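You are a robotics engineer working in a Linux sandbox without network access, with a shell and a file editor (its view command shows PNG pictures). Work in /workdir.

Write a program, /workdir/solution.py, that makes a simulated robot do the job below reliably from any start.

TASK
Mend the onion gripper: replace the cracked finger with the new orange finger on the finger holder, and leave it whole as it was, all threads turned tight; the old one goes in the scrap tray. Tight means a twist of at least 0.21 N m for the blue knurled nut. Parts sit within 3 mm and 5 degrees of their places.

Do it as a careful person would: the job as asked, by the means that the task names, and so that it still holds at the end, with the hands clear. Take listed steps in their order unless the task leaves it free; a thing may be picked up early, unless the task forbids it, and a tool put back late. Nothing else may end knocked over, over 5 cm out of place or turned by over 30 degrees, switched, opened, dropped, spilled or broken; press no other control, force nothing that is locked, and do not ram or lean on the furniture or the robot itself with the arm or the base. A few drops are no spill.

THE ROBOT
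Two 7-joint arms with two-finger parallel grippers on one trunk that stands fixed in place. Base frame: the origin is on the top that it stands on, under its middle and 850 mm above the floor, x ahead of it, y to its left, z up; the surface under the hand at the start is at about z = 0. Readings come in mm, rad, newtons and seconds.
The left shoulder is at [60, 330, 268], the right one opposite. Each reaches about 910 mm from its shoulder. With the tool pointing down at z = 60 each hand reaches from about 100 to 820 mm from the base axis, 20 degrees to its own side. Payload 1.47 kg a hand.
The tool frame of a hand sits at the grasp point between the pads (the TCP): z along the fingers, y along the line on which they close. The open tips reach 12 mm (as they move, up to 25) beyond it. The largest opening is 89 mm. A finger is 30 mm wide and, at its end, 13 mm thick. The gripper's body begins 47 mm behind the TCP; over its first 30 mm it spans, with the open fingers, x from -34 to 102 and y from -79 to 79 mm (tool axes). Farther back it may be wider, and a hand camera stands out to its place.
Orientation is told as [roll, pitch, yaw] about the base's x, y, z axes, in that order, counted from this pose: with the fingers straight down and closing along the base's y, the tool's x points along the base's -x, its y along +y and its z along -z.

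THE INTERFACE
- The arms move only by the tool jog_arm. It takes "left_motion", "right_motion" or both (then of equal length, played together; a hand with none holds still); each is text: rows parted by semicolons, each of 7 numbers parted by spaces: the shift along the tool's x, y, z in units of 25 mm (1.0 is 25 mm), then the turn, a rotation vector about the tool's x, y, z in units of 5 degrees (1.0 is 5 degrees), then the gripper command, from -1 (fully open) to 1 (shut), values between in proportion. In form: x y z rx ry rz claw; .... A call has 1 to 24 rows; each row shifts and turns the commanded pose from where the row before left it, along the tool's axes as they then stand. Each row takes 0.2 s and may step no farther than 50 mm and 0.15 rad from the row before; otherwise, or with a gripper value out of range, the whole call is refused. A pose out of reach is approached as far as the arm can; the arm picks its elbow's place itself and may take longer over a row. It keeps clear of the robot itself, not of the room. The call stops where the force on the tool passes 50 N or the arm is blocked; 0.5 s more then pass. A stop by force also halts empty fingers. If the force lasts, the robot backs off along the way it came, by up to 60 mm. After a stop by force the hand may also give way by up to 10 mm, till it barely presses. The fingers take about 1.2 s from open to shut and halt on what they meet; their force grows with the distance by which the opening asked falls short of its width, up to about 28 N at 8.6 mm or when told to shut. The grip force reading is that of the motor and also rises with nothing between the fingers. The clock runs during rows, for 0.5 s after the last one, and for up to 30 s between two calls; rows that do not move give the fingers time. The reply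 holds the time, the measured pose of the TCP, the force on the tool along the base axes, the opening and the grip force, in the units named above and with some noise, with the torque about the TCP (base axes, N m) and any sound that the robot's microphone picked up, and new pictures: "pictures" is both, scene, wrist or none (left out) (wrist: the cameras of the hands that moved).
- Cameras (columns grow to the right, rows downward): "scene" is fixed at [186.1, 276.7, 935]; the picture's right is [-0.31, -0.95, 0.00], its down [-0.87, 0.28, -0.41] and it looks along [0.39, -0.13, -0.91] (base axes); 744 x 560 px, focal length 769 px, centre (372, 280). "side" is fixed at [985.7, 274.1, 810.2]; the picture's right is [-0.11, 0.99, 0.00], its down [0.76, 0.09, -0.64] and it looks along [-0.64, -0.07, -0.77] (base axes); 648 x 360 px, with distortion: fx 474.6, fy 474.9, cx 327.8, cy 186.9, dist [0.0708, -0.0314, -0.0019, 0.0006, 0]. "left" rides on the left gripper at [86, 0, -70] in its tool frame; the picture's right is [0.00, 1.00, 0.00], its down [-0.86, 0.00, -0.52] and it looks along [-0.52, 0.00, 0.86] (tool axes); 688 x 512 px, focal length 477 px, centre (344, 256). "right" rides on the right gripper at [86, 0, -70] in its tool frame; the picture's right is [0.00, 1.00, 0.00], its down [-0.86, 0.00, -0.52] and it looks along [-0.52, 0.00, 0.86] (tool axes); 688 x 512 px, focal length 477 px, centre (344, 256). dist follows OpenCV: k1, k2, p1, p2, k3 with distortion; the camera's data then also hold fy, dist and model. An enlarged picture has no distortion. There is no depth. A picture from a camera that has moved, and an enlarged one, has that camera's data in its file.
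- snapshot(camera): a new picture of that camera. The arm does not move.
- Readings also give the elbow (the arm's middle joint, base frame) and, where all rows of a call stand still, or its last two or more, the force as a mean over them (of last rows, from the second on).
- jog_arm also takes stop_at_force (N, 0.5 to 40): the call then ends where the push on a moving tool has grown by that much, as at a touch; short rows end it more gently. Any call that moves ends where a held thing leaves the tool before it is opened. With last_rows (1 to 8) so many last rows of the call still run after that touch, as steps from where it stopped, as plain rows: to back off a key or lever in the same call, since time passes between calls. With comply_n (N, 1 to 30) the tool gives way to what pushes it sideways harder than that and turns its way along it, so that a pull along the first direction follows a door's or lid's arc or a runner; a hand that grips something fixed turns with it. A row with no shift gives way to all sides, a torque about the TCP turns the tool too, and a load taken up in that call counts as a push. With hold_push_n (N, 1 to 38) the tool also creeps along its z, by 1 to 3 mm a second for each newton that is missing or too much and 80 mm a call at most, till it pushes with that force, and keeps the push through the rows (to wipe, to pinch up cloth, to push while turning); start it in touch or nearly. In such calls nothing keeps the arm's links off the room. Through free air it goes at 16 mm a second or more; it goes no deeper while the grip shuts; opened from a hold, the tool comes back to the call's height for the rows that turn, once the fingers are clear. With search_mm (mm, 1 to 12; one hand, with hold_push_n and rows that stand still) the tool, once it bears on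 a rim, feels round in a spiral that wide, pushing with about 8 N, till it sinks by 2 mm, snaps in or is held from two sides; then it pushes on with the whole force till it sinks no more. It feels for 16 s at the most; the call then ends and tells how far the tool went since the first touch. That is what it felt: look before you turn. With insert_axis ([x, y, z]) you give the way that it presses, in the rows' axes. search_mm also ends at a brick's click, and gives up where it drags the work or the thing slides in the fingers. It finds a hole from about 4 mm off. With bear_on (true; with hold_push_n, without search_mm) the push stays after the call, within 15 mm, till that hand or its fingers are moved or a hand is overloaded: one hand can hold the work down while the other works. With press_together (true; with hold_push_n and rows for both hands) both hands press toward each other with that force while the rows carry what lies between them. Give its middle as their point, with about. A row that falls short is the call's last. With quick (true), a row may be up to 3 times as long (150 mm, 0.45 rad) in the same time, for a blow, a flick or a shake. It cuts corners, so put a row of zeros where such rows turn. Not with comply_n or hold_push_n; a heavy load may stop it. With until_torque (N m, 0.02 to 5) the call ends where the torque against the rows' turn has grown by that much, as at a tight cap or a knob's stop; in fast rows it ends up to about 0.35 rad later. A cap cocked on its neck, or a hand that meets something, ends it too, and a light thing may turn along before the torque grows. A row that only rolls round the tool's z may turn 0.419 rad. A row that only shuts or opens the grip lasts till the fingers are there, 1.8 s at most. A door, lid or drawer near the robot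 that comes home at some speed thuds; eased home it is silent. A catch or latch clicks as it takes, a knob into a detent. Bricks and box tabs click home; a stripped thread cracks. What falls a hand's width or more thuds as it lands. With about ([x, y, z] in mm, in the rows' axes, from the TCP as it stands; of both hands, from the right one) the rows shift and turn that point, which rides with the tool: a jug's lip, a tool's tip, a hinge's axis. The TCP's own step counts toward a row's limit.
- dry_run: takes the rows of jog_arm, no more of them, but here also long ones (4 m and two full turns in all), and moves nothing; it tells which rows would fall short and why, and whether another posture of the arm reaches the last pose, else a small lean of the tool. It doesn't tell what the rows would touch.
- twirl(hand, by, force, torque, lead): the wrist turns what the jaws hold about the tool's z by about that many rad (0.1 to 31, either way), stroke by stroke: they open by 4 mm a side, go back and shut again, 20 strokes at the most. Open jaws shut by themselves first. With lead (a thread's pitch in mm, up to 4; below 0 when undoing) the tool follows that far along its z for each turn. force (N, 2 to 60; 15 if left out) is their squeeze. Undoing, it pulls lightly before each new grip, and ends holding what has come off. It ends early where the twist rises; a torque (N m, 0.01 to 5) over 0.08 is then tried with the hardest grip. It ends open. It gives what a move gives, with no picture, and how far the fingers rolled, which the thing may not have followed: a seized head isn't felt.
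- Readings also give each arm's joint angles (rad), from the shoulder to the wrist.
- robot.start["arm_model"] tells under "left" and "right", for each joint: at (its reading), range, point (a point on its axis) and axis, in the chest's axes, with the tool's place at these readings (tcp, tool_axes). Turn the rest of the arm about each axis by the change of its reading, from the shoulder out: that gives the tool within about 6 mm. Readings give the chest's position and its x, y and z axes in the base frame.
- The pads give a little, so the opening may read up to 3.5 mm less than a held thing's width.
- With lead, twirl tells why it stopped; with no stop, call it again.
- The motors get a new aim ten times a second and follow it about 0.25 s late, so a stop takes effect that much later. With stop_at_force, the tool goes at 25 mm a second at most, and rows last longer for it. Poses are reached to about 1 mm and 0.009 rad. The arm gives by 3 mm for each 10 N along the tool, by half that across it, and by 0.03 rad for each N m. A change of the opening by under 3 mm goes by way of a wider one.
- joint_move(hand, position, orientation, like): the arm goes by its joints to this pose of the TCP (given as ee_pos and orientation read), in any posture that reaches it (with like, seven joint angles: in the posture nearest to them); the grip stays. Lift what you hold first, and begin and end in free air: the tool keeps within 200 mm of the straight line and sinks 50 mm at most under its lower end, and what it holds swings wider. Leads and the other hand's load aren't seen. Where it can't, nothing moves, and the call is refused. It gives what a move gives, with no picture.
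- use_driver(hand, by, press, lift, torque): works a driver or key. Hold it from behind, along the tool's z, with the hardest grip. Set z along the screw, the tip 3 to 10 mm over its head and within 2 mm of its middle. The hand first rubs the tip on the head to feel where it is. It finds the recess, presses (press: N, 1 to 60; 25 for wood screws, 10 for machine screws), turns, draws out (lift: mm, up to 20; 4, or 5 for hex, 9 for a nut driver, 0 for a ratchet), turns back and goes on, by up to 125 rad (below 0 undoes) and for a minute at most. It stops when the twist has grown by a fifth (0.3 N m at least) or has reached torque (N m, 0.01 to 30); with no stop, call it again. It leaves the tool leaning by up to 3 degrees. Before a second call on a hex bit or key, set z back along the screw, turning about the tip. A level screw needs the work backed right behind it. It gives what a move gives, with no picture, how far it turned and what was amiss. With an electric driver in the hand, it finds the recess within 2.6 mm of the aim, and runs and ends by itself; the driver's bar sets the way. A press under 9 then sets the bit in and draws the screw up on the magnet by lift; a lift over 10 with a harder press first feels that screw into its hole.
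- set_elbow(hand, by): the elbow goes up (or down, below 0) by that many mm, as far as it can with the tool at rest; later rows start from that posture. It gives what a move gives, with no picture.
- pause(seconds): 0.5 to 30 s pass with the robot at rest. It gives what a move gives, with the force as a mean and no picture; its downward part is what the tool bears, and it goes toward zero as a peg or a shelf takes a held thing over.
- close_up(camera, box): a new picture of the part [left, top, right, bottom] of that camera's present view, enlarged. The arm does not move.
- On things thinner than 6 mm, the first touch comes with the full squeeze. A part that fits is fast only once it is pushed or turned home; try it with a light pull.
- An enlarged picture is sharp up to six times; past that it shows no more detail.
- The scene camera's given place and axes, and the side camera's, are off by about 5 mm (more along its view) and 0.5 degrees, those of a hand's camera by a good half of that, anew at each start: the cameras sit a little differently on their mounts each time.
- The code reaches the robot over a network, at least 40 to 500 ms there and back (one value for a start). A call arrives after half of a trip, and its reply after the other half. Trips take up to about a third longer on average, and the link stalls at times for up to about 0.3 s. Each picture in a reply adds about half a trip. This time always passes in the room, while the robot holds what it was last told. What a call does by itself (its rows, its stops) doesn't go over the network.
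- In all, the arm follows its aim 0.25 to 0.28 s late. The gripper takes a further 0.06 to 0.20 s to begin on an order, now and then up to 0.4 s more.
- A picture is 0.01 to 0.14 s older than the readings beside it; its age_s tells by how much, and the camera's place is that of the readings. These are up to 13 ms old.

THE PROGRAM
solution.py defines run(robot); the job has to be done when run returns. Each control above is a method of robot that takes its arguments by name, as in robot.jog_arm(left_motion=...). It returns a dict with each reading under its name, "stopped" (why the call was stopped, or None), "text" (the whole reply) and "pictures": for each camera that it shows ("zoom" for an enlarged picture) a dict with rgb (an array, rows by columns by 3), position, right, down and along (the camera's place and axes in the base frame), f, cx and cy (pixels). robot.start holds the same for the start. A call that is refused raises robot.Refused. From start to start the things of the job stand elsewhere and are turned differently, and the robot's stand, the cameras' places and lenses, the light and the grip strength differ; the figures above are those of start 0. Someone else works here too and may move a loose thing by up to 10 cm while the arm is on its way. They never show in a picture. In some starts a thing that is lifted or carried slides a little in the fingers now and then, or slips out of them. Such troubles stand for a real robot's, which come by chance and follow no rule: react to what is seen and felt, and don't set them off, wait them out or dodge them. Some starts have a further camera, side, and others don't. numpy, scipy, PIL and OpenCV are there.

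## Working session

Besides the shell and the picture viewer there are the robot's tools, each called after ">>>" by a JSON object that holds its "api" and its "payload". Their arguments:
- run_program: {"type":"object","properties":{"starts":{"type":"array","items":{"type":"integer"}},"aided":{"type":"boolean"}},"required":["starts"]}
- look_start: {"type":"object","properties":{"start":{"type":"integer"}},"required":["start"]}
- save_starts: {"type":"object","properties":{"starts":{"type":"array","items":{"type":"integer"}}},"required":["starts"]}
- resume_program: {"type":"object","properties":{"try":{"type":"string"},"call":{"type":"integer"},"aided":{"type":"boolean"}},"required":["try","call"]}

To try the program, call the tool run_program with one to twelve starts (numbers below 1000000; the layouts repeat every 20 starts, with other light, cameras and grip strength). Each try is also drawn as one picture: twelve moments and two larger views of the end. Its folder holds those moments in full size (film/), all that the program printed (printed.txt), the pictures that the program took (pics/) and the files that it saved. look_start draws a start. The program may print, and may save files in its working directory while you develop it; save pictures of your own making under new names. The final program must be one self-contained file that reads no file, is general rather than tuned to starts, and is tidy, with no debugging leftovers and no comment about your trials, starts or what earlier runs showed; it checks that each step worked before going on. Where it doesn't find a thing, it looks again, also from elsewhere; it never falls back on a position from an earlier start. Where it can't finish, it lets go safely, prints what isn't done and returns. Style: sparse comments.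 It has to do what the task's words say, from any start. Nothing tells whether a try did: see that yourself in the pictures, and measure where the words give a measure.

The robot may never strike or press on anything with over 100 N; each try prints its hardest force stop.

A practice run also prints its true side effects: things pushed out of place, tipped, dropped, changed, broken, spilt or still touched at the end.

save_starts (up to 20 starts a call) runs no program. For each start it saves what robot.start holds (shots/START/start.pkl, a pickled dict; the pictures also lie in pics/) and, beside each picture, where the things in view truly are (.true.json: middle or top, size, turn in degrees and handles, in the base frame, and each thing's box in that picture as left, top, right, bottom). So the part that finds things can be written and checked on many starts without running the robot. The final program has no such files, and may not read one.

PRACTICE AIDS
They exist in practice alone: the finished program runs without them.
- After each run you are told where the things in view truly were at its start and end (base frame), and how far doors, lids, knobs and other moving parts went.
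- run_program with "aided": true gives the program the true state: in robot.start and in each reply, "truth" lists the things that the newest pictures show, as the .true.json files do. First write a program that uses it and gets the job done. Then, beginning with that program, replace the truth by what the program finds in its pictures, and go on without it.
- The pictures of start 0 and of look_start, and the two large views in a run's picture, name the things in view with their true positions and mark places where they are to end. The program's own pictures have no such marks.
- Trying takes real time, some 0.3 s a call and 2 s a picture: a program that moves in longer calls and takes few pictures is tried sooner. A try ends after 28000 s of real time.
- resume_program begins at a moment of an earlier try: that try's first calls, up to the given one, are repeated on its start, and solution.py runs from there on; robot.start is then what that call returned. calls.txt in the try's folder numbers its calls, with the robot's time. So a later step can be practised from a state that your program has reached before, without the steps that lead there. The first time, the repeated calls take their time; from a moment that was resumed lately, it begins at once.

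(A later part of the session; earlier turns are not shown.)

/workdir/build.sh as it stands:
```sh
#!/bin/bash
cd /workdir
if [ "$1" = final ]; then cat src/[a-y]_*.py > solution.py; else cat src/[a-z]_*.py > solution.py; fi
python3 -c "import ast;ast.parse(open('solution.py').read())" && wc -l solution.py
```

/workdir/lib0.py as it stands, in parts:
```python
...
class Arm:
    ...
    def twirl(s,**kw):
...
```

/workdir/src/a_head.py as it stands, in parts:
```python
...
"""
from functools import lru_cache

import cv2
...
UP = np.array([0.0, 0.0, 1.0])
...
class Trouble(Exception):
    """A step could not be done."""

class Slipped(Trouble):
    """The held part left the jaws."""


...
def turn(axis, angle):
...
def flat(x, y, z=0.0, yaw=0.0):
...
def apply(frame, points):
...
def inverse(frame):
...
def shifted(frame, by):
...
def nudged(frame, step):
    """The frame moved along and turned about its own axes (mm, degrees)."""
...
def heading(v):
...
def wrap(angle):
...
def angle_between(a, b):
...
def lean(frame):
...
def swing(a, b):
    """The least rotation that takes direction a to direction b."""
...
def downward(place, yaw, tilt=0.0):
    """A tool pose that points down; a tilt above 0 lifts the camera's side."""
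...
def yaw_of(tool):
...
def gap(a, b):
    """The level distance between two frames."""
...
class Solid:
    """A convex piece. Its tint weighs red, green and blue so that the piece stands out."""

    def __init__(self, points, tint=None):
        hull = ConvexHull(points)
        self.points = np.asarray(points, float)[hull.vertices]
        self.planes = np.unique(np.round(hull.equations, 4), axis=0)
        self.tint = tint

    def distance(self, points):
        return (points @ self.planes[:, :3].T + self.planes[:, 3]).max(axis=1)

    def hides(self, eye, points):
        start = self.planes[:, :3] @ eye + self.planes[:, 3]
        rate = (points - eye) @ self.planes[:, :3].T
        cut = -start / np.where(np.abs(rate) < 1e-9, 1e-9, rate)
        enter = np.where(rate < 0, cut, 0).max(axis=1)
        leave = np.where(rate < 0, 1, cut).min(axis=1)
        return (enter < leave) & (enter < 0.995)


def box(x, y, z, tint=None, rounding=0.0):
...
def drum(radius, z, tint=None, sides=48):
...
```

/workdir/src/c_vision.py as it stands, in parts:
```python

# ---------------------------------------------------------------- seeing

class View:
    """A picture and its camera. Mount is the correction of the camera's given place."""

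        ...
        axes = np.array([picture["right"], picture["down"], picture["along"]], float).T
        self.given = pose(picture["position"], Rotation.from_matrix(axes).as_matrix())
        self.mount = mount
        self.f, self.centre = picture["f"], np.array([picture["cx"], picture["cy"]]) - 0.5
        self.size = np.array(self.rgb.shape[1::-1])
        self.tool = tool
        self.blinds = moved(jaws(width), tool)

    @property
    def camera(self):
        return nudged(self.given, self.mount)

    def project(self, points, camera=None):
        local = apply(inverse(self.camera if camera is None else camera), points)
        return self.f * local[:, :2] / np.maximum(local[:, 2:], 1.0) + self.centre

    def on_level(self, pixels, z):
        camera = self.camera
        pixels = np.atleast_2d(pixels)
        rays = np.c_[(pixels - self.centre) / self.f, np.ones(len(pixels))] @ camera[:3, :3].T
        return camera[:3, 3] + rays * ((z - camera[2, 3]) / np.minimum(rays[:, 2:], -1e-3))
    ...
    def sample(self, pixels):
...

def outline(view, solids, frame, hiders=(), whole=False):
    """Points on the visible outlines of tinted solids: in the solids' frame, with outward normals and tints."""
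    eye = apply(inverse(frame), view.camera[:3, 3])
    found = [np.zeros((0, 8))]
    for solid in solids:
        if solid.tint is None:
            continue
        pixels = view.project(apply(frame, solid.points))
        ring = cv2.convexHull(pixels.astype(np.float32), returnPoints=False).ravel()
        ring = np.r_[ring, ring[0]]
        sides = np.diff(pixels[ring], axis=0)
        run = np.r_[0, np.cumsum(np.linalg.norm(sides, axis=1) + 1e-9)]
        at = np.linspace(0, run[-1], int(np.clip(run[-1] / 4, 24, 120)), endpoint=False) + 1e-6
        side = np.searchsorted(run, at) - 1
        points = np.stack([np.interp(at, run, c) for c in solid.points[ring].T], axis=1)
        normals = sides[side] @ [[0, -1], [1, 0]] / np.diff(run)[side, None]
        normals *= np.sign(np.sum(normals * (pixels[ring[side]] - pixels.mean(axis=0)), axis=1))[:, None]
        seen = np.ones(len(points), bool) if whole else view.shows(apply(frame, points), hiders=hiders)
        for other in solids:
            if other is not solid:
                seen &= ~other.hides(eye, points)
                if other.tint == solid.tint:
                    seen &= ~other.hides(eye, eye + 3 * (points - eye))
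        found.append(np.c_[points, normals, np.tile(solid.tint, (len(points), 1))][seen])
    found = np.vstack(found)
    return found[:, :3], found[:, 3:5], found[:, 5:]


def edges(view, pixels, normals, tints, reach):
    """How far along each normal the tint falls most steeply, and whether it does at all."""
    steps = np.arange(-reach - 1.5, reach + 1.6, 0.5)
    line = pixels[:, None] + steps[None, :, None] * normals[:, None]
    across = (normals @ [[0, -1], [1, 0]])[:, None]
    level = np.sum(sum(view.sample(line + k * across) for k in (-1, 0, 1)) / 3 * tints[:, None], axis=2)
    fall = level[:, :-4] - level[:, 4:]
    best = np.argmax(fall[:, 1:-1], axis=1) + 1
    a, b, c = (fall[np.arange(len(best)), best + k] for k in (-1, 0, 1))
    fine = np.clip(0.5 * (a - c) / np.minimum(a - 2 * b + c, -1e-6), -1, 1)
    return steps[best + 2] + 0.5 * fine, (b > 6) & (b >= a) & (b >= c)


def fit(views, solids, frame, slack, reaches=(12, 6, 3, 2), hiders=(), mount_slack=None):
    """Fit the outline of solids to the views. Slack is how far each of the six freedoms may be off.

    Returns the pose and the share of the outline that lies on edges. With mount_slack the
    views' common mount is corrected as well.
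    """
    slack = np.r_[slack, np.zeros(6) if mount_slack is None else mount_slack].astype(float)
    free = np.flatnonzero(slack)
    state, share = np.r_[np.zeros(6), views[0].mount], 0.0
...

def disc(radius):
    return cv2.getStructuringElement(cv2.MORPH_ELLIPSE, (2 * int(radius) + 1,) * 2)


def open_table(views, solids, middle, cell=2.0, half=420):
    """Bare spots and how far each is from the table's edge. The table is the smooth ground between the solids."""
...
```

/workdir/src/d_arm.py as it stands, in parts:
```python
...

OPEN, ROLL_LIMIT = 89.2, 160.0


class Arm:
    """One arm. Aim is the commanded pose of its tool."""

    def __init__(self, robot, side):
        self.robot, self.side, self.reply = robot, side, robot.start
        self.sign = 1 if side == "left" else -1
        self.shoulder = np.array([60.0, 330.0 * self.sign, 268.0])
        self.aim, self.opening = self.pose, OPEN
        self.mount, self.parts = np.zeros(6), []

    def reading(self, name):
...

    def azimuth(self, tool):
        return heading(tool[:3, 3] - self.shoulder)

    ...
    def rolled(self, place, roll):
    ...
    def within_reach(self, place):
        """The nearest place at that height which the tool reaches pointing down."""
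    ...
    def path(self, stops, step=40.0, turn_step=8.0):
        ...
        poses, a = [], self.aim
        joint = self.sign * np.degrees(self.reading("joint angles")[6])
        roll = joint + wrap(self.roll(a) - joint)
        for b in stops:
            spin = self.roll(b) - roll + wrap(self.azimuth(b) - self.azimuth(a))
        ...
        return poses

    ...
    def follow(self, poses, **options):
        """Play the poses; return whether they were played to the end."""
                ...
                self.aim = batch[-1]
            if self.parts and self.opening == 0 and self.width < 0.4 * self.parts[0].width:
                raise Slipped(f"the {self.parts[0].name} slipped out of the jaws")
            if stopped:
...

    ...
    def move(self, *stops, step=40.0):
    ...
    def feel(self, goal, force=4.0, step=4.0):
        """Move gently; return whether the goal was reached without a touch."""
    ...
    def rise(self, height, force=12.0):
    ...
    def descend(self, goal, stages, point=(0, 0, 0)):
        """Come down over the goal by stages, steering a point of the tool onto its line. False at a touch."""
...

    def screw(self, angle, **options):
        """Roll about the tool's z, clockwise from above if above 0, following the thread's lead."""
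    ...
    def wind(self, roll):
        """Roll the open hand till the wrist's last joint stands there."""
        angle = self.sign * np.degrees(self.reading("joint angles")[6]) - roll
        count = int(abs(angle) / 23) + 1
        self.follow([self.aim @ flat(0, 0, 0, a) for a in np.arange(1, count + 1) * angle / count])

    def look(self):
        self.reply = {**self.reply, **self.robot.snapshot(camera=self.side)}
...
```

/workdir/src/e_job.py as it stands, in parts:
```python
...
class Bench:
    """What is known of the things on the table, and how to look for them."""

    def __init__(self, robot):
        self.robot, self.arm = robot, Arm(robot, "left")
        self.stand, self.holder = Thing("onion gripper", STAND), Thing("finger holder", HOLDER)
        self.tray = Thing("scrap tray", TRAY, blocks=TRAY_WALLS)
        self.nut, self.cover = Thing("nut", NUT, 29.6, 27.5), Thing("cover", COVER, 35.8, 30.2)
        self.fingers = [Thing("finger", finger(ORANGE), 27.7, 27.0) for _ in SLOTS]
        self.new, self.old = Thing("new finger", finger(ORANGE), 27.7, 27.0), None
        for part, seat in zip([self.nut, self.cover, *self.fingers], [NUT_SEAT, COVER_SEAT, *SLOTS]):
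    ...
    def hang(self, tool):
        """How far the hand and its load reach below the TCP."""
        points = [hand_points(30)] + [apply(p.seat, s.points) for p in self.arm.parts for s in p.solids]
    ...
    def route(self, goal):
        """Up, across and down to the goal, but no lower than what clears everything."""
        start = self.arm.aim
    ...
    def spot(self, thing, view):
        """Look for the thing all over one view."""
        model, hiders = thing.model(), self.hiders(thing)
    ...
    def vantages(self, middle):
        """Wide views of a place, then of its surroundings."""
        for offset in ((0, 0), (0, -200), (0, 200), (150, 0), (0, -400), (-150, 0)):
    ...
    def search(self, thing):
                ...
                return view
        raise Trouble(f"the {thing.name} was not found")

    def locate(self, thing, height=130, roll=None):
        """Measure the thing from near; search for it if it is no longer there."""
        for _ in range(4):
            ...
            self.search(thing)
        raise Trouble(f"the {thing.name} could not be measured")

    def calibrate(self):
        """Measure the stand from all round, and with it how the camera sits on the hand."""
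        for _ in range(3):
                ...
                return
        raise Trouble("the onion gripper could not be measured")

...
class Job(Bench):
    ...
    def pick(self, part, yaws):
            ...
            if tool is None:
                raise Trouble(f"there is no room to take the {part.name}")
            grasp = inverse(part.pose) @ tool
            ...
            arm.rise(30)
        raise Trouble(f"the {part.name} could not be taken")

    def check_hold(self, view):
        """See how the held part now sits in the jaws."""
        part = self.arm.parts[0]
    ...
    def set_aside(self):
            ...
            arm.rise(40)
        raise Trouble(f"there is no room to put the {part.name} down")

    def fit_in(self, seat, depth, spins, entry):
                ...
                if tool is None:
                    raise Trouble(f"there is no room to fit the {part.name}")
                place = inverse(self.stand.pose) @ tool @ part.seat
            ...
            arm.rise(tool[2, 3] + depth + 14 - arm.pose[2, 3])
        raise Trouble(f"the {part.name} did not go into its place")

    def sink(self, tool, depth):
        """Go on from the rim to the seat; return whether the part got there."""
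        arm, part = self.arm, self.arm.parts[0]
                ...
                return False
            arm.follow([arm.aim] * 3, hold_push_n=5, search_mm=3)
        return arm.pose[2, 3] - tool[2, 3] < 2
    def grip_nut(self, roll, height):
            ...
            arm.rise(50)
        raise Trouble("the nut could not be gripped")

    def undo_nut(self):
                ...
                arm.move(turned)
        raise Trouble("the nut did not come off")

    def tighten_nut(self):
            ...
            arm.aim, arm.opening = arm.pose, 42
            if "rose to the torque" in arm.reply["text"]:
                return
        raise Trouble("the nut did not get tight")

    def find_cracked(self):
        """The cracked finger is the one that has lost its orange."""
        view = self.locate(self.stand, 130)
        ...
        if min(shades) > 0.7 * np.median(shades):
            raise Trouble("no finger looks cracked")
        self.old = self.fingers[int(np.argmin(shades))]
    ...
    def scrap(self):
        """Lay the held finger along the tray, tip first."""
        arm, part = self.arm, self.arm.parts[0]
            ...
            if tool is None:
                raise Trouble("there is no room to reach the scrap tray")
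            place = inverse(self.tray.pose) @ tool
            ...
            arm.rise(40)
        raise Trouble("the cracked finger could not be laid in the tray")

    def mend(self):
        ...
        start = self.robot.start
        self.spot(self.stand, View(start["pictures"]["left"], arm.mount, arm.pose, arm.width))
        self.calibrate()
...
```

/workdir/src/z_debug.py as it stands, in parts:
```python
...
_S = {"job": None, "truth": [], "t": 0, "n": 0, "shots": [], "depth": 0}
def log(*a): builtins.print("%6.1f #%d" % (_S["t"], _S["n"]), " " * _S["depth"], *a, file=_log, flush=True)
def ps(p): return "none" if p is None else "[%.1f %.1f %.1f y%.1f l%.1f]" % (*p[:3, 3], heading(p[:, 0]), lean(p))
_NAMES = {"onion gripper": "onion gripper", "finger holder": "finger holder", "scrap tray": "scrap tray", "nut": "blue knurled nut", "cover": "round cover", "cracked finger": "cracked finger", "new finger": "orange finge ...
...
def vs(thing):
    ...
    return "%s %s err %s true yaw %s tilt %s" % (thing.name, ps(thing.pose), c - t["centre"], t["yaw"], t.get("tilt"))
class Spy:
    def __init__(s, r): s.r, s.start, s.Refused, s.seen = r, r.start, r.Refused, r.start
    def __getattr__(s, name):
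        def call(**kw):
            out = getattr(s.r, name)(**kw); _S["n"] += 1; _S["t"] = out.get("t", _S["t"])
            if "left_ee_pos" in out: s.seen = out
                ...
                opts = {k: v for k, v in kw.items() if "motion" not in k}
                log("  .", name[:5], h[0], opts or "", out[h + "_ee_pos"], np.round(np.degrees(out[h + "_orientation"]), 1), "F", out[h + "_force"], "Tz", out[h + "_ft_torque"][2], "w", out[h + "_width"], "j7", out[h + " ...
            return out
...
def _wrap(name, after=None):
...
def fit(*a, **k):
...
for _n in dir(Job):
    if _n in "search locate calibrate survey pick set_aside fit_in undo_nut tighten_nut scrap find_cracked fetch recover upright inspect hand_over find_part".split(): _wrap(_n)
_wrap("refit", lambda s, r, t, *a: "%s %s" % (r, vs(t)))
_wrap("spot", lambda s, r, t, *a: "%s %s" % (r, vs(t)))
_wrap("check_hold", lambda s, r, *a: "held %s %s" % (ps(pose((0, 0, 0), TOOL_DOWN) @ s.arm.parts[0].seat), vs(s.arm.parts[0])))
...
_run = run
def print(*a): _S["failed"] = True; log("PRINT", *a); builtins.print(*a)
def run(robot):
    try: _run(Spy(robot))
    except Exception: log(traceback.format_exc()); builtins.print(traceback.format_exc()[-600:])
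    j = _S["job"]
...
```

View /workdir/tmp/a.png

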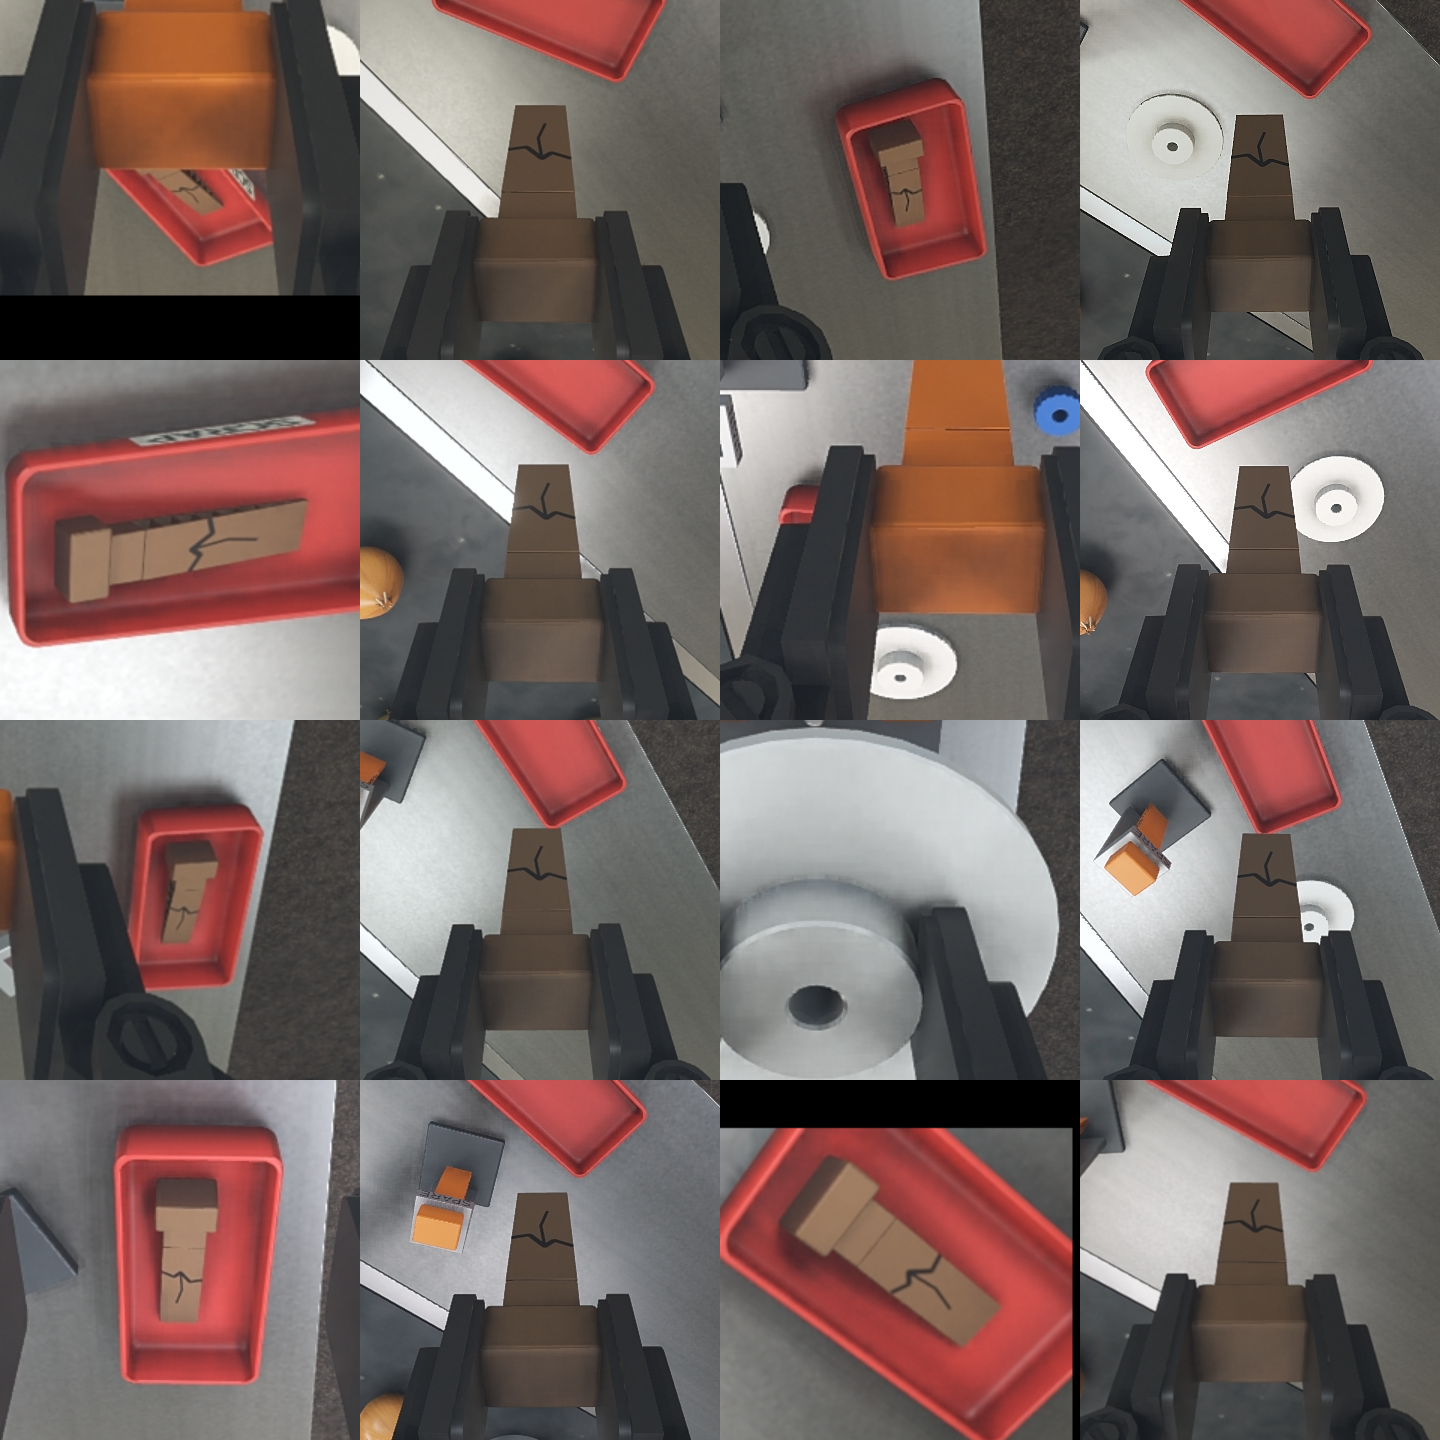

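```bash
cd /workdir && cp -r src tmp/src_013 && python3 - <<'E'
p='src/a_head.py'; s=open(p).read()
s=s.replace('''from functools import lru_cache
''','''from collections import namedtuple
from functools import lru_cache
''')
s=s.replace('''class Slipped(Trouble):
    """The held part left the jaws."""''','''class Lost(Trouble):
    """A part is not where it should be."""''')
s=s.replace('''    """A convex piece. Its tint weighs red, green and blue so that the piece stands out."""''','''    """A convex piece. With a tint, its outline is looked for in pictures."""''')
s=s.rstrip('\n')+'\n'
open(p,'w').write(s)
E
cat > src/b_models.py <<'E'


def moved(solids, frame):
    return [Solid(apply(frame, s.points), s.tint) for s in solids]


def corners(solids):
    return np.vstack([s.points for s in solids])


def skin(solids, spacing=9.0):
    """Points all over the solids."""
    points = [corners(solids)]
    for solid in solids:
        low, high = solid.points.min(axis=0), solid.points.max(axis=0)
        ticks = [np.linspace(a, b, int((b - a) / spacing) + 2) for a, b in zip(low, high)]
        grid = np.stack(np.meshgrid(*ticks), axis=3).reshape(-1, 3)
        depth = solid.distance(grid)
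        points.append(grid[(depth < 0.1) & (depth > -spacing / 2)])
    return np.vstack(points)


def lowest(frame, points):
    return apply(frame, points)[:, 2].min()


# ---------------------------------------------------------------- the hand, in the tool's frame

OPEN = 89.2
WRIST_RING, WRIST_RADIUS = drum(76, (-247, -246), sides=12).points, 90.0


def tip_reach(width):
    """How far the fingertips stand out beyond the TCP."""
    return np.interp(width, (0, 18, 27, 36, 49, 67, 89), (24.6, 25.3, 25.0, 24.4, 23.0, 19.5, 12.0))


def jaws(width):
    tip, inner = tip_reach(width), width / 2
    return [part for s in (-1, 1) for part in (
        box((-15.5, 15.5), (s * (inner - 0.5), s * (inner + 13)), (tip - 62, tip + 0.5)),
        box((-18, 18), (s * (inner + 8), s * (inner + 34)), (-60, tip - 36)))]


@lru_cache(None)
def hand_points(width):
    """Points on the jaws, and points on the body with its camera."""
    side = max(48, width / 2 + 35)
    body = [box((-34, 34), (-side, side), (-100, -47)), box((30, 104), (-25, 25), (-120, -47)),
            box((-58, 50), (-52, 52), (-200, -85))]
    return skin(jaws(width)), skin(body)


# ---------------------------------------------------------------- the things

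# A tint is two weightings of red, green and blue; the lesser sum is high on the piece and low round it.
BLUE, RED = (-0.4, 0.0, 0.4) * 2, (0.3, -0.3, 0.0) * 2
LIGHT, DARK = (0.2, 0.3, 0.2) * 2, (-0.2, -0.3, -0.2) * 2
ORANGE, BROWN = (0.3, 0.0, -0.3, 0.0, 0.6, -0.6), (0.9, -0.1, -0.9, 0.0, 1.8, -1.8)

PALM_TOP, HEAD_TOP, COVER_TOP, LEAD_IN, STUD_TOP = 108.0, 124.0, 141.0, 148.5, 153.0
HOLDER_TOP, TRAY_FLOOR, BLADE, PITCH = 94.0, 4.0, 80.0, 1.25


def finger(tint):
    blade = [[x, side * y, z] for x in (-10, 10) for side in (-1, 1) for y, z in ((7, 0), (7, -10), (1.5, -BLADE))]
    return [box((-14, 14), (-10, 10), (0, 16), tint, 1.5), Solid(blade, tint)]


# Origins: nut and cover under their middles, a finger under its head, the others on the table.
NUT = [drum(14.5, (4.4, 15.6), BLUE), drum(8, (0, 4.4), BLUE, 16)]
COVER = [drum(43, (0, 4), LIGHT, 96), drum(18, (4, 17), sides=24)]
PALM, FOOT = box((-50, 50), (-50, 50), (98, PALM_TOP), DARK), box((-85, 35), (-65, 65), (0, 10))
STAND = [PALM, FOOT, box((-82, -50), (-12, 12), (10, 110)), drum(4, (PALM_TOP, STUD_TOP), sides=12)]
HOLDER = [box((-30, 30), (-30, 30), (0, 6)), box((-18, 18), (-22, 22), (6, HOLDER_TOP))]
TRAY = [box((-75, 75), (-36, 36), (0, 26), RED, 3)]
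TRAY_WALLS = [box((-75, 75), (-36, 36), (0, TRAY_FLOOR)),
              *(box((s * 72, s * 75), (-36, 36), (0, 26)) for s in (-1, 1)),
              *(box((-75, 75), (s * 33, s * 36), (0, 26)) for s in (-1, 1))]
NUT_SEAT, NUT_LOOSE = flat(0, 0, COVER_TOP), flat(0, 0, LEAD_IN)
COVER_SEAT, SPARE_SEAT = flat(0, 0, HEAD_TOP), flat(0, 0, HOLDER_TOP)
SLOTS = [flat(0, 0, 0, a) @ flat(34, 0, PALM_TOP, 90) for a in (0, 90, 180, 270)]

# The jaws close to this width on a piece whose middle is at this height; their tips pass it by depth.
Grip = namedtuple("Grip", "width height depth yaws tilts")
ALL_ROUND = (180, 90, 270, 0, 150, 210, 120, 240, 60, 300, 30, 330)
NUT_GRIPS = [Grip(29.6, 10, 7.5, ALL_ROUND, (0,)), Grip(29.6, 10, 3, ALL_ROUND, (25, -35, -45, -60)),
             Grip(29.6, 10, 10, ALL_ROUND, (-90, -125, -140, 180))]
COVER_GRIPS = [Grip(35.8, 10.5, 4.7, ALL_ROUND, (0,)), Grip(85.5, 2, 8, ALL_ROUND, (-125, -140, 180))]
FINGER_GRIPS = [Grip(27.7, 8, 6, (90, 270), (0,)), Grip(27.7, 8, 2, (90, 270), (-32, -45, -60, -85)),
                Grip(19.7, 8, 2, (0, 180), (-32, -45, -60, -85))]


class Thing:
    """Something on the table. Its seat is its pose in its host's frame, or in the base frame if it has no host."""

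    def __init__(self, name, solids, blocks=None):
        self.name, self.solids, self.blocks = name, solids, blocks or solids
        self.host, self.seat, self.parts = None, None, []

    @property
    def pose(self):
        return self.seat if self.host is None else self.host.pose @ self.seat

    @property
    def top(self):
        """The middle of its top, in the base frame."""
        points = apply(self.pose, corners(s for s in self.model() if s.tint))
        return np.r_[(points.min(axis=0) + points.max(axis=0))[:2] / 2, points[:, 2].max()]

    def put(self, seat, host=None):
        if self.host is not None:
            self.host.parts.remove(self)
        self.seat, self.host = seat, host
        if host is not None:
            host.parts.append(self)

    def correct(self, found):
        self.seat = found if self.host is None else inverse(self.host.pose) @ found

    def model(self):
        return self.solids + [s for part in self.parts for s in moved(part.solids, part.seat)]

    def obstacles(self):
        """Its pieces in the base frame, each drawn out down to the table."""
        pieces = [apply(self.pose, s.points) for s in self.blocks]
        return [Solid(np.vstack([p, p * [1, 1, 0]])) for p in pieces]

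    def guesses(self):
        """The ways in which it may stand, wherever that is."""
        yaws = range(0, 180, 10) if self.seat is None else heading(self.pose[:, 0]) + np.arange(-40, 41, 10)
        return [flat(0, 0, 0, yaw) for yaw in yaws]


class Part(Thing):
    """A thing that is handled. Rests are its turns when it lies free; homes are the seats that it may fall into."""

    def __init__(self, name, solids, grips, rests, lift):
        super().__init__(name, solids)
        self.grips, self.lift, self.homes = grips, lift, []
        self.rests = [pose(-lowest(pose(axes=r), corners(solids)) * UP, r) for r in rests]

    @property
    def bottom(self):
        return lowest(self.pose, corners(self.solids))

    def guesses(self):
        return [flat(0, 0, level, yaw) @ rest for level in (0, HEAD_TOP - 6) for rest in self.rests for yaw in range(0, 360, 12)]

    def settle(self, ground):
        if abs(self.bottom - ground) < 4:
            self.seat = shifted(self.seat, (ground - self.bottom) * UP)

    def grasps(self):
        """Tool poses and widths for taking it, the straightest first."""
        found, floor = [], self.bottom + 1.5
        for grip in self.grips:
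            tips = corners(jaws(grip.width))
            back = pose((0, 0, grip.depth - tip_reach(grip.width)))
            for tilt in grip.tilts:
                for yaw in grip.yaws:
                    tool = self.pose @ downward((0, 0, grip.height), yaw, tilt) @ back
                    if abs(tool[2, 1]) < 0.25 and tool[2, 2] < -0.53 and (self.host is None or tilt == 0):
                        found.append((abs(tilt), shifted(tool, max(floor - lowest(tool, tips), 0) * UP), grip.width))
        return [(tool, width) for _, tool, width in sorted(found, key=lambda f: f[0])]


class Finger(Part):
    def __init__(self, name):
        super().__init__(name, finger(ORANGE), FINGER_GRIPS, [turn((1, 0, 0), 84), turn((0, 1, 0), 87)], BLADE + 15)


class RoundPart(Part):
    def __init__(self, name, solids, grips, rests, lift):
        super().__init__(name, solids, grips, [turn((1, 0, 0), angle) for angle in rests], lift)

    def correct(self, found):
        """Its outline doesn't show its turn about its own axis."""
        super().correct(pose(found[:3, 3], swing(self.pose[:3, 2], found[:3, 2]) @ self.pose[:3, :3]))

    def guesses(self):
        return [flat(0, 0, level, heading(self.pose[:, 0]) + yaw) @ rest for level in (0, HEAD_TOP) for rest in self.rests
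                for yaw in range(0, 360, 360 if abs(rest[2, 2]) > 0.9 else 20)]

    def settle(self, ground):
        """Lying level it looks much the same either way up; its height over the ground tells."""
        if abs(self.seat[2, 2]) > 0.98:
            middle, yaw = self.solids[0].points.mean(axis=0), heading(self.seat[:, 0])
            ways = [pose(apply(self.seat, middle), turn(UP, yaw) @ r[:3, :3]) @ pose(-middle) for r in self.rests[:2]]
            misses = [abs(lowest(way, corners(self.solids)) - ground) for way in ways]
            if min(misses) < 4:
                self.seat = ways[int(np.argmin(misses))]
        super().settle(ground)
E
python3 - <<'E'
p='/workdir/src/c_vision.py'; s=open(p).read()
s=s.replace('''
# ---------------------------------------------------------------- seeing
''','''

# ---------------------------------------------------------------- seeing
''',1)
s=s.replace('''def outline(view''','''def shade(rgb, tint):
    tint = np.asarray(tint, np.float32)
    return np.minimum(np.sum(rgb * tint[..., :3], axis=-1), np.sum(rgb * tint[..., 3:], axis=-1))


def outline(view''',1)
s=s.replace("found = [np.zeros((0, 8))]","found = [np.zeros((0, 11))]")
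s=s.replace("level = np.sum(sum(view.sample(line + k * across) for k in (-1, 0, 1)) / 3 * tints[:, None], axis=2)","level = shade(sum(view.sample(line + k * across) for k in (-1, 0, 1)) / 3, tints[:, None])")
a=s.index("def fit(views"); b=s.index("def disc(")
s=s[:a]+'''def fit(views, solids, frame, slack, reaches=(12, 6, 3, 2), hiders=(), pivot=None, mount_slack=None):
    """Fit the outline of solids to the views; return their pose and the share of the outline that lies on edges.

    Slack is how far they may be off along and about the pivot's axes (else the base's).
    With mount_slack the views' common mount is corrected as well.
    """
    pivot = pose(frame[:3, 3]) if pivot is None else pivot
    seat = inverse(pivot) @ frame
    slack = np.r_[slack, np.zeros(6) if mount_slack is None else mount_slack].astype(float)
    free = np.flatnonzero(slack)
    state, share = np.r_[np.zeros(6), views[0].mount], 0.0
    middle = apply(frame, corners(s for s in solids if s.tint).mean(axis=0))
    grain = max(1, *(0.42 * v.f / np.linalg.norm(middle - v.camera[:3, 3]) for v in views))

    def misses(x, marks):
        at = nudged(pivot, x) @ seat
        return np.concatenate([
            np.sum((v.project(apply(at, p), None if mount_slack is None else nudged(v.given, x[6:])) - q) * n, axis=1)
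            for v, p, n, q in marks])

    for reach in np.multiply(reaches, grain):
        at, marks, tried = nudged(pivot, state) @ seat, [], 0
        for view in views:
            points, normals, tints = outline(view, solids, at, hiders)
            tried += len(points)
            if len(points):
                pixels = view.project(apply(at, points))
                offset, found = edges(view, pixels, normals, tints, reach)
                marks.append((view, points[found], normals[found], (pixels + offset[:, None] * normals)[found]))
        if sum(len(m[1]) for m in marks) < 12:
            return at, 0.0
        for _ in range(4):
            miss = misses(state, marks)
            slope = np.stack([(misses(state + 0.01 * np.eye(12)[i], marks) - miss) / 0.01 for i in free], axis=1)
            weight = 0.5 / (1 + (miss / (0.3 * reach)) ** 2)
            state[free] -= np.linalg.solve(slope.T * weight @ slope + np.diag(slack[free] ** -2),
                                           slope.T * weight @ miss + state[free] / slack[free] ** 2)
        if mount_slack is not None:
            views[0].mount[:] = state[6:]
        share = np.sum(np.abs(misses(state, marks)) < 1.5 * grain) / tried
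    return nudged(pivot, state) @ seat, share


def scan(view, solids, frames, count=10):
    """Slide each frame all over its level; return the poses whose outlines best meet edges."""
    tinted = corners(s for s in solids if s.tint)
    middle, across = tinted.mean(axis=0), np.ptp(tinted, axis=0).max()
    height = view.camera[2, 3] - apply(frames[0], middle)[2]
    blur = np.clip(across * view.f / max(height, 50) / 35, 2, 7)
    slopes = {}
    for tint in {s.tint for s in solids if s.tint}:
        slope = np.stack(np.gradient(cv2.GaussianBlur(shade(view.rgb, tint), (0, 0), blur))[::-1], axis=2) * blur
        slopes[tint] = np.pad(slope / (np.linalg.norm(slope, axis=2, keepdims=True) + 4), ((1, 1), (1, 1), (0, 0)))
    columns, rows = (np.arange(0, n, 1.5 * blur) for n in view.size)
    tiles = [np.stack(np.meshgrid(c, r), axis=2).reshape(-1, 2)
             for c in np.array_split(columns, 3) for r in np.array_split(rows, 2)]
    to_camera, best = inverse(view.camera), []
    for frame in frames:
        centre = apply(frame, middle)
        for tile in tiles:
            places = view.on_level(tile, centre[2])
            origin = view.on_level(tile.mean(axis=0), centre[2])[0]
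            at = shifted(frame, origin - centre)
            points, normals, tints = outline(view, solids, at, whole=True)
            pick = np.linspace(0, len(points) - 1, min(len(points), 24 if across < 40 else 80)).astype(int)
            local = np.float32(apply(to_camera @ at, points[pick]))[:, None] + np.float32((places - origin) @ to_camera[:3, :3].T)
            pixels = np.clip(view.f * local[..., :2] / local[..., 2:] + view.centre + 1.5, 0, view.size + 1).astype(int)
            score = -sum(slopes[tuple(tints[k])][p[:, 1], p[:, 0]] @ normals[k] for k, p in zip(pick, pixels))
            for _ in range(2):
                k = np.argmax(score)
                best.append((score[k] / len(pick), places[k], shifted(frame, places[k] - centre)))
                score[np.linalg.norm(places - places[k], axis=1) < 25] = -np.inf
    kept = []
    for _, place, frame in sorted(best, key=lambda b: -b[0]):
        if len(kept) < count and sum(np.linalg.norm(place - other) < 25 for other, _ in kept) < 4:
            kept.append((place, frame))
    return [frame for _, frame in kept]


'''+s[b:]
open(p,'w').write(s)

p='/workdir/src/d_arm.py'; s=open(p).read()
s=s.replace("OPEN, ROLL_LIMIT = 89.2, 160.0\n\n\n","")
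s=s.replace('''    """One arm. Aim is the commanded pose of its tool."""''','''    """One arm. Aim is the commanded pose of its tool; parts holds what is in its jaws."""''')
s=s.replace("self.mount, self.parts = np.zeros(6), []","self.mount, self.parts, self.held_width = np.zeros(6), [], 0.0")
s=s.replace('''    def azimuth(self, tool):''','''    @property
    def wrist(self):
        return self.sign * np.degrees(self.reading("joint angles")[6])

    def azimuth(self, tool):''')
s=s.replace('''        joint = self.sign * np.degrees(self.reading("joint angles")[6])
        roll = joint + wrap(self.roll(a) - joint)
''','''        roll = self.wrist + wrap(self.roll(a) - self.wrist)
''')
s=s.replace('''            if self.parts and self.opening == 0 and self.width < 0.4 * self.parts[0].width:
                raise Slipped(f"the {self.parts[0].name} slipped out of the jaws")''','''            if self.parts and (self.width < self.held_width - 6 or "left the tool" in (stopped or "")):
                raise Lost(f"the {self.parts[0].name} slipped out of the jaws")''')
s=s.replace('''    def screw(self''','''    def hold(self, part):
        part.put(inverse(self.pose) @ part.pose, self)
        self.held_width = self.width

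    def screw(self''')
s=s.replace('''        angle = self.sign * np.degrees(self.reading("joint angles")[6]) - roll
''','''        angle = self.wrist - roll
''')
s=s.replace('''    def look(self):''','''    def raise_elbow(self):
        self.reply = self.robot.set_elbow(hand=self.side, by=300)

    def look(self):''')
open(p,'w').write(s)
E
rm src/e_job.py
cat > src/e_bench.py <<'E'


# ---------------------------------------------------------------- the bench

LEVEL_SLACK, FREE_SLACK = (8, 8, 0, 0, 0, 6), (8, 8, 8, 8, 8, 8)
SURE, CLEAR_HEIGHT, ROLL_LIMIT = 0.6, 175.0, 160.0


class Bench:
    """What is known of the things on the table, and how to look for them."""

    def __init__(self, robot):
        self.robot, self.arm = robot, Arm(robot, "left")
        self.stand, self.holder = Thing("onion gripper", STAND), Thing("finger holder", HOLDER)
        self.tray = Thing("scrap tray", TRAY, TRAY_WALLS)
        self.nut = RoundPart("nut", NUT, NUT_GRIPS, (0, 180, 90), 20)
        self.cover = RoundPart("cover", COVER, COVER_GRIPS, (0, 180), 45)
        self.fingers, self.new = [Finger("finger") for _ in SLOTS], Finger("new finger")
        for part, seat in zip([self.nut, self.cover, *self.fingers], [NUT_SEAT, COVER_SEAT, *SLOTS]):
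            part.put(seat, self.stand)
        self.new.put(SPARE_SEAT, self.holder)
        self.nut.homes, self.cover.homes = [(NUT_LOOSE, self.stand)], [(COVER_SEAT, self.stand)]
        self.old = self.slot = self.spots = self.margins = None

    def things(self, but=None):
        """The things whose places are known, but for one and what sits in it."""
        wholes = [self.stand, self.holder, self.tray, self.nut, self.cover, self.new, *self.fingers]
        wholes = [t for t in wholes if t.host is None and t.seat is not None and t is not but]
        return wholes + [part for t in wholes for part in t.parts if part is not but]

    def hiders(self, but):
        return [s for t in self.things(but) + self.arm.parts for s in moved(t.blocks, t.pose)]

    def obstacles(self, but=None):
        return [s for t in self.things(but) for s in t.obstacles()]

    def ground(self, part):
        """The height of what lies under the part."""
        below = [part.top * (1, 1, 0) + UP]
        return max([s.points[:, 2].max() for s in self.obstacles(part) if s.distance(below)[0] < 0], default=0.0)

    def has_room(self, tool, width, obstacles, room):
        """Whether hand and wrist are clear with the tool in this pose, and the arm gets there."""
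        tips, body = (apply(tool, points) for points in hand_points(round(width)))
        wrist = apply(tool, WRIST_RING)
        if abs(self.arm.roll(tool)) > ROLL_LIMIT or body[:, 2].min() < 3 or wrist[:, 2].min() < WRIST_RADIUS:
            return False
        needs = ((tips, room), (body, max(room, 5)), (wrist, WRIST_RADIUS))
        return (all(s.distance(points).min() > need for points, need in needs for s in obstacles)
                and self.arm.reaches([*self.route(tool), tool]))

    def hang(self, tool):
        """How far the hand and its load reach below the TCP."""
        points = [*hand_points(30)] + [apply(part.seat, corners(part.solids)) for part in self.arm.parts]
        return tool[2, 3] - lowest(tool, np.vstack(points))

    def route(self, goal):
        """Up, across and down to the goal, but no lower than what clears everything."""
        start = self.arm.aim
        level = CLEAR_HEIGHT + max(self.hang(start), self.hang(goal))
        return [shifted(t, max(level - t[2, 3], 0) * UP) for t in (start, goal)]

    def travel(self, goal):
        self.arm.move(*self.route(goal), step=25 if self.arm.parts else 40)
        if angle_between(goal[:3, 2], -UP) > 15:
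            self.arm.raise_elbow()

    def look_from(self, place, roll):
        self.travel(self.arm.rolled(self.arm.within_reach(np.asarray(place, float)), np.clip(roll, -155, 155)))
        return self.arm.look()

    def look_at(self, thing, height, roll):
        return self.look_from(thing.top + height * UP, roll)

    def vantages(self, middle):
        """Wide views of a place, then of its surroundings."""
        for offset in ((0, 0), (0, -200), (0, 200), (150, 0), (-150, 0), (0, -400)):
            place = np.r_[middle[:2] + offset, 350]
            for roll in (85, -95):
                yield self.look_from(place + 90 * self.arm.rolled(place, roll)[:3, 0], roll)

    def refit(self, thing, views, reaches=(12, 6, 3, 2)):
        """Correct the thing's place by the views; return whether they show it there."""
        found, share = fit(views, thing.model(), thing.pose, LEVEL_SLACK, reaches, self.hiders(thing))
        if share > SURE:
            thing.correct(found)
        return share > SURE

    def measure(self, part):
        """Fit a part, free in all ways, to two new views; return whether they show it there."""
        roll = self.arm.roll(self.arm.aim)
        views = [self.look_at(part, 120, r) for r in (roll, roll - np.copysign(120, roll))]
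        if part.host is self.stand:
            self.refit(self.stand, views)
        found, share = fit(views, part.solids, part.pose, FREE_SLACK, (20, 12, 6, 3, 2), self.hiders(part))
        if share > SURE:
            part.correct(found)
            if part.host is None:
                part.settle(self.ground(part))
        return share > SURE

    def spot(self, thing, view):
        """Look for the thing all over one view."""
        model, hiders, before, tried = thing.model(), self.hiders(thing), thing.seat, []
        fits = [fit([view], model, guess, (8, 8, 8, 0, 0, 6), hiders=hiders) for guess in scan(view, model, thing.guesses())]
        for found, share in sorted(fits, key=lambda f: -f[1]):
            if isinstance(thing, Part):
                thing.put(found)
                if share > 0.45 and abs(thing.bottom - self.ground(thing)) < 35 and sum(gap(found, t) < 25 for t in tried) < 2:
                    tried.append(found)
                    if self.measure(thing):
                        return True
                thing.put(before)
            elif share > SURE and all(gap(found, t.pose) > 45 for t in self.things(thing)):
                thing.put(shifted(found, -found[2, 3] * UP))
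                return True
        return False

    def search(self, thing):
        known = [t.top for t in (thing, self.stand) if t.seat is not None]
        for view in self.vantages(known[0] if known else self.arm.shoulder + (450, 0, 0)):
            if self.spot(thing, view):
                return view
        raise Trouble(f"the {thing.name} was not found")

    def locate(self, thing, height, roll):
        """Measure the thing from near; search for it if it is no longer there."""
        for aside in (0, 0, 70, -70, 140):
            view = self.look_at(thing, height, wrap(roll + aside))
            if self.refit(thing, [view]):
                return view
            if not self.spot(thing, view):
                self.search(thing)
        raise Trouble(f"the {thing.name} could not be measured")

    def find(self, part):
        """Look for a part that has left the hand: where it should be, in the seats near by, then all round."""
        last = part.pose
        for seat, host in [(part.seat, part.host)] + [(s, h) for s, h in part.homes if gap(h.pose @ s, last) < 60]:
            part.put(seat, host)
            if self.measure(part):
                return
        part.put(flat(*last[:2, 3], 0, heading(last[:, 0])) @ part.rests[0])
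        self.search(part)

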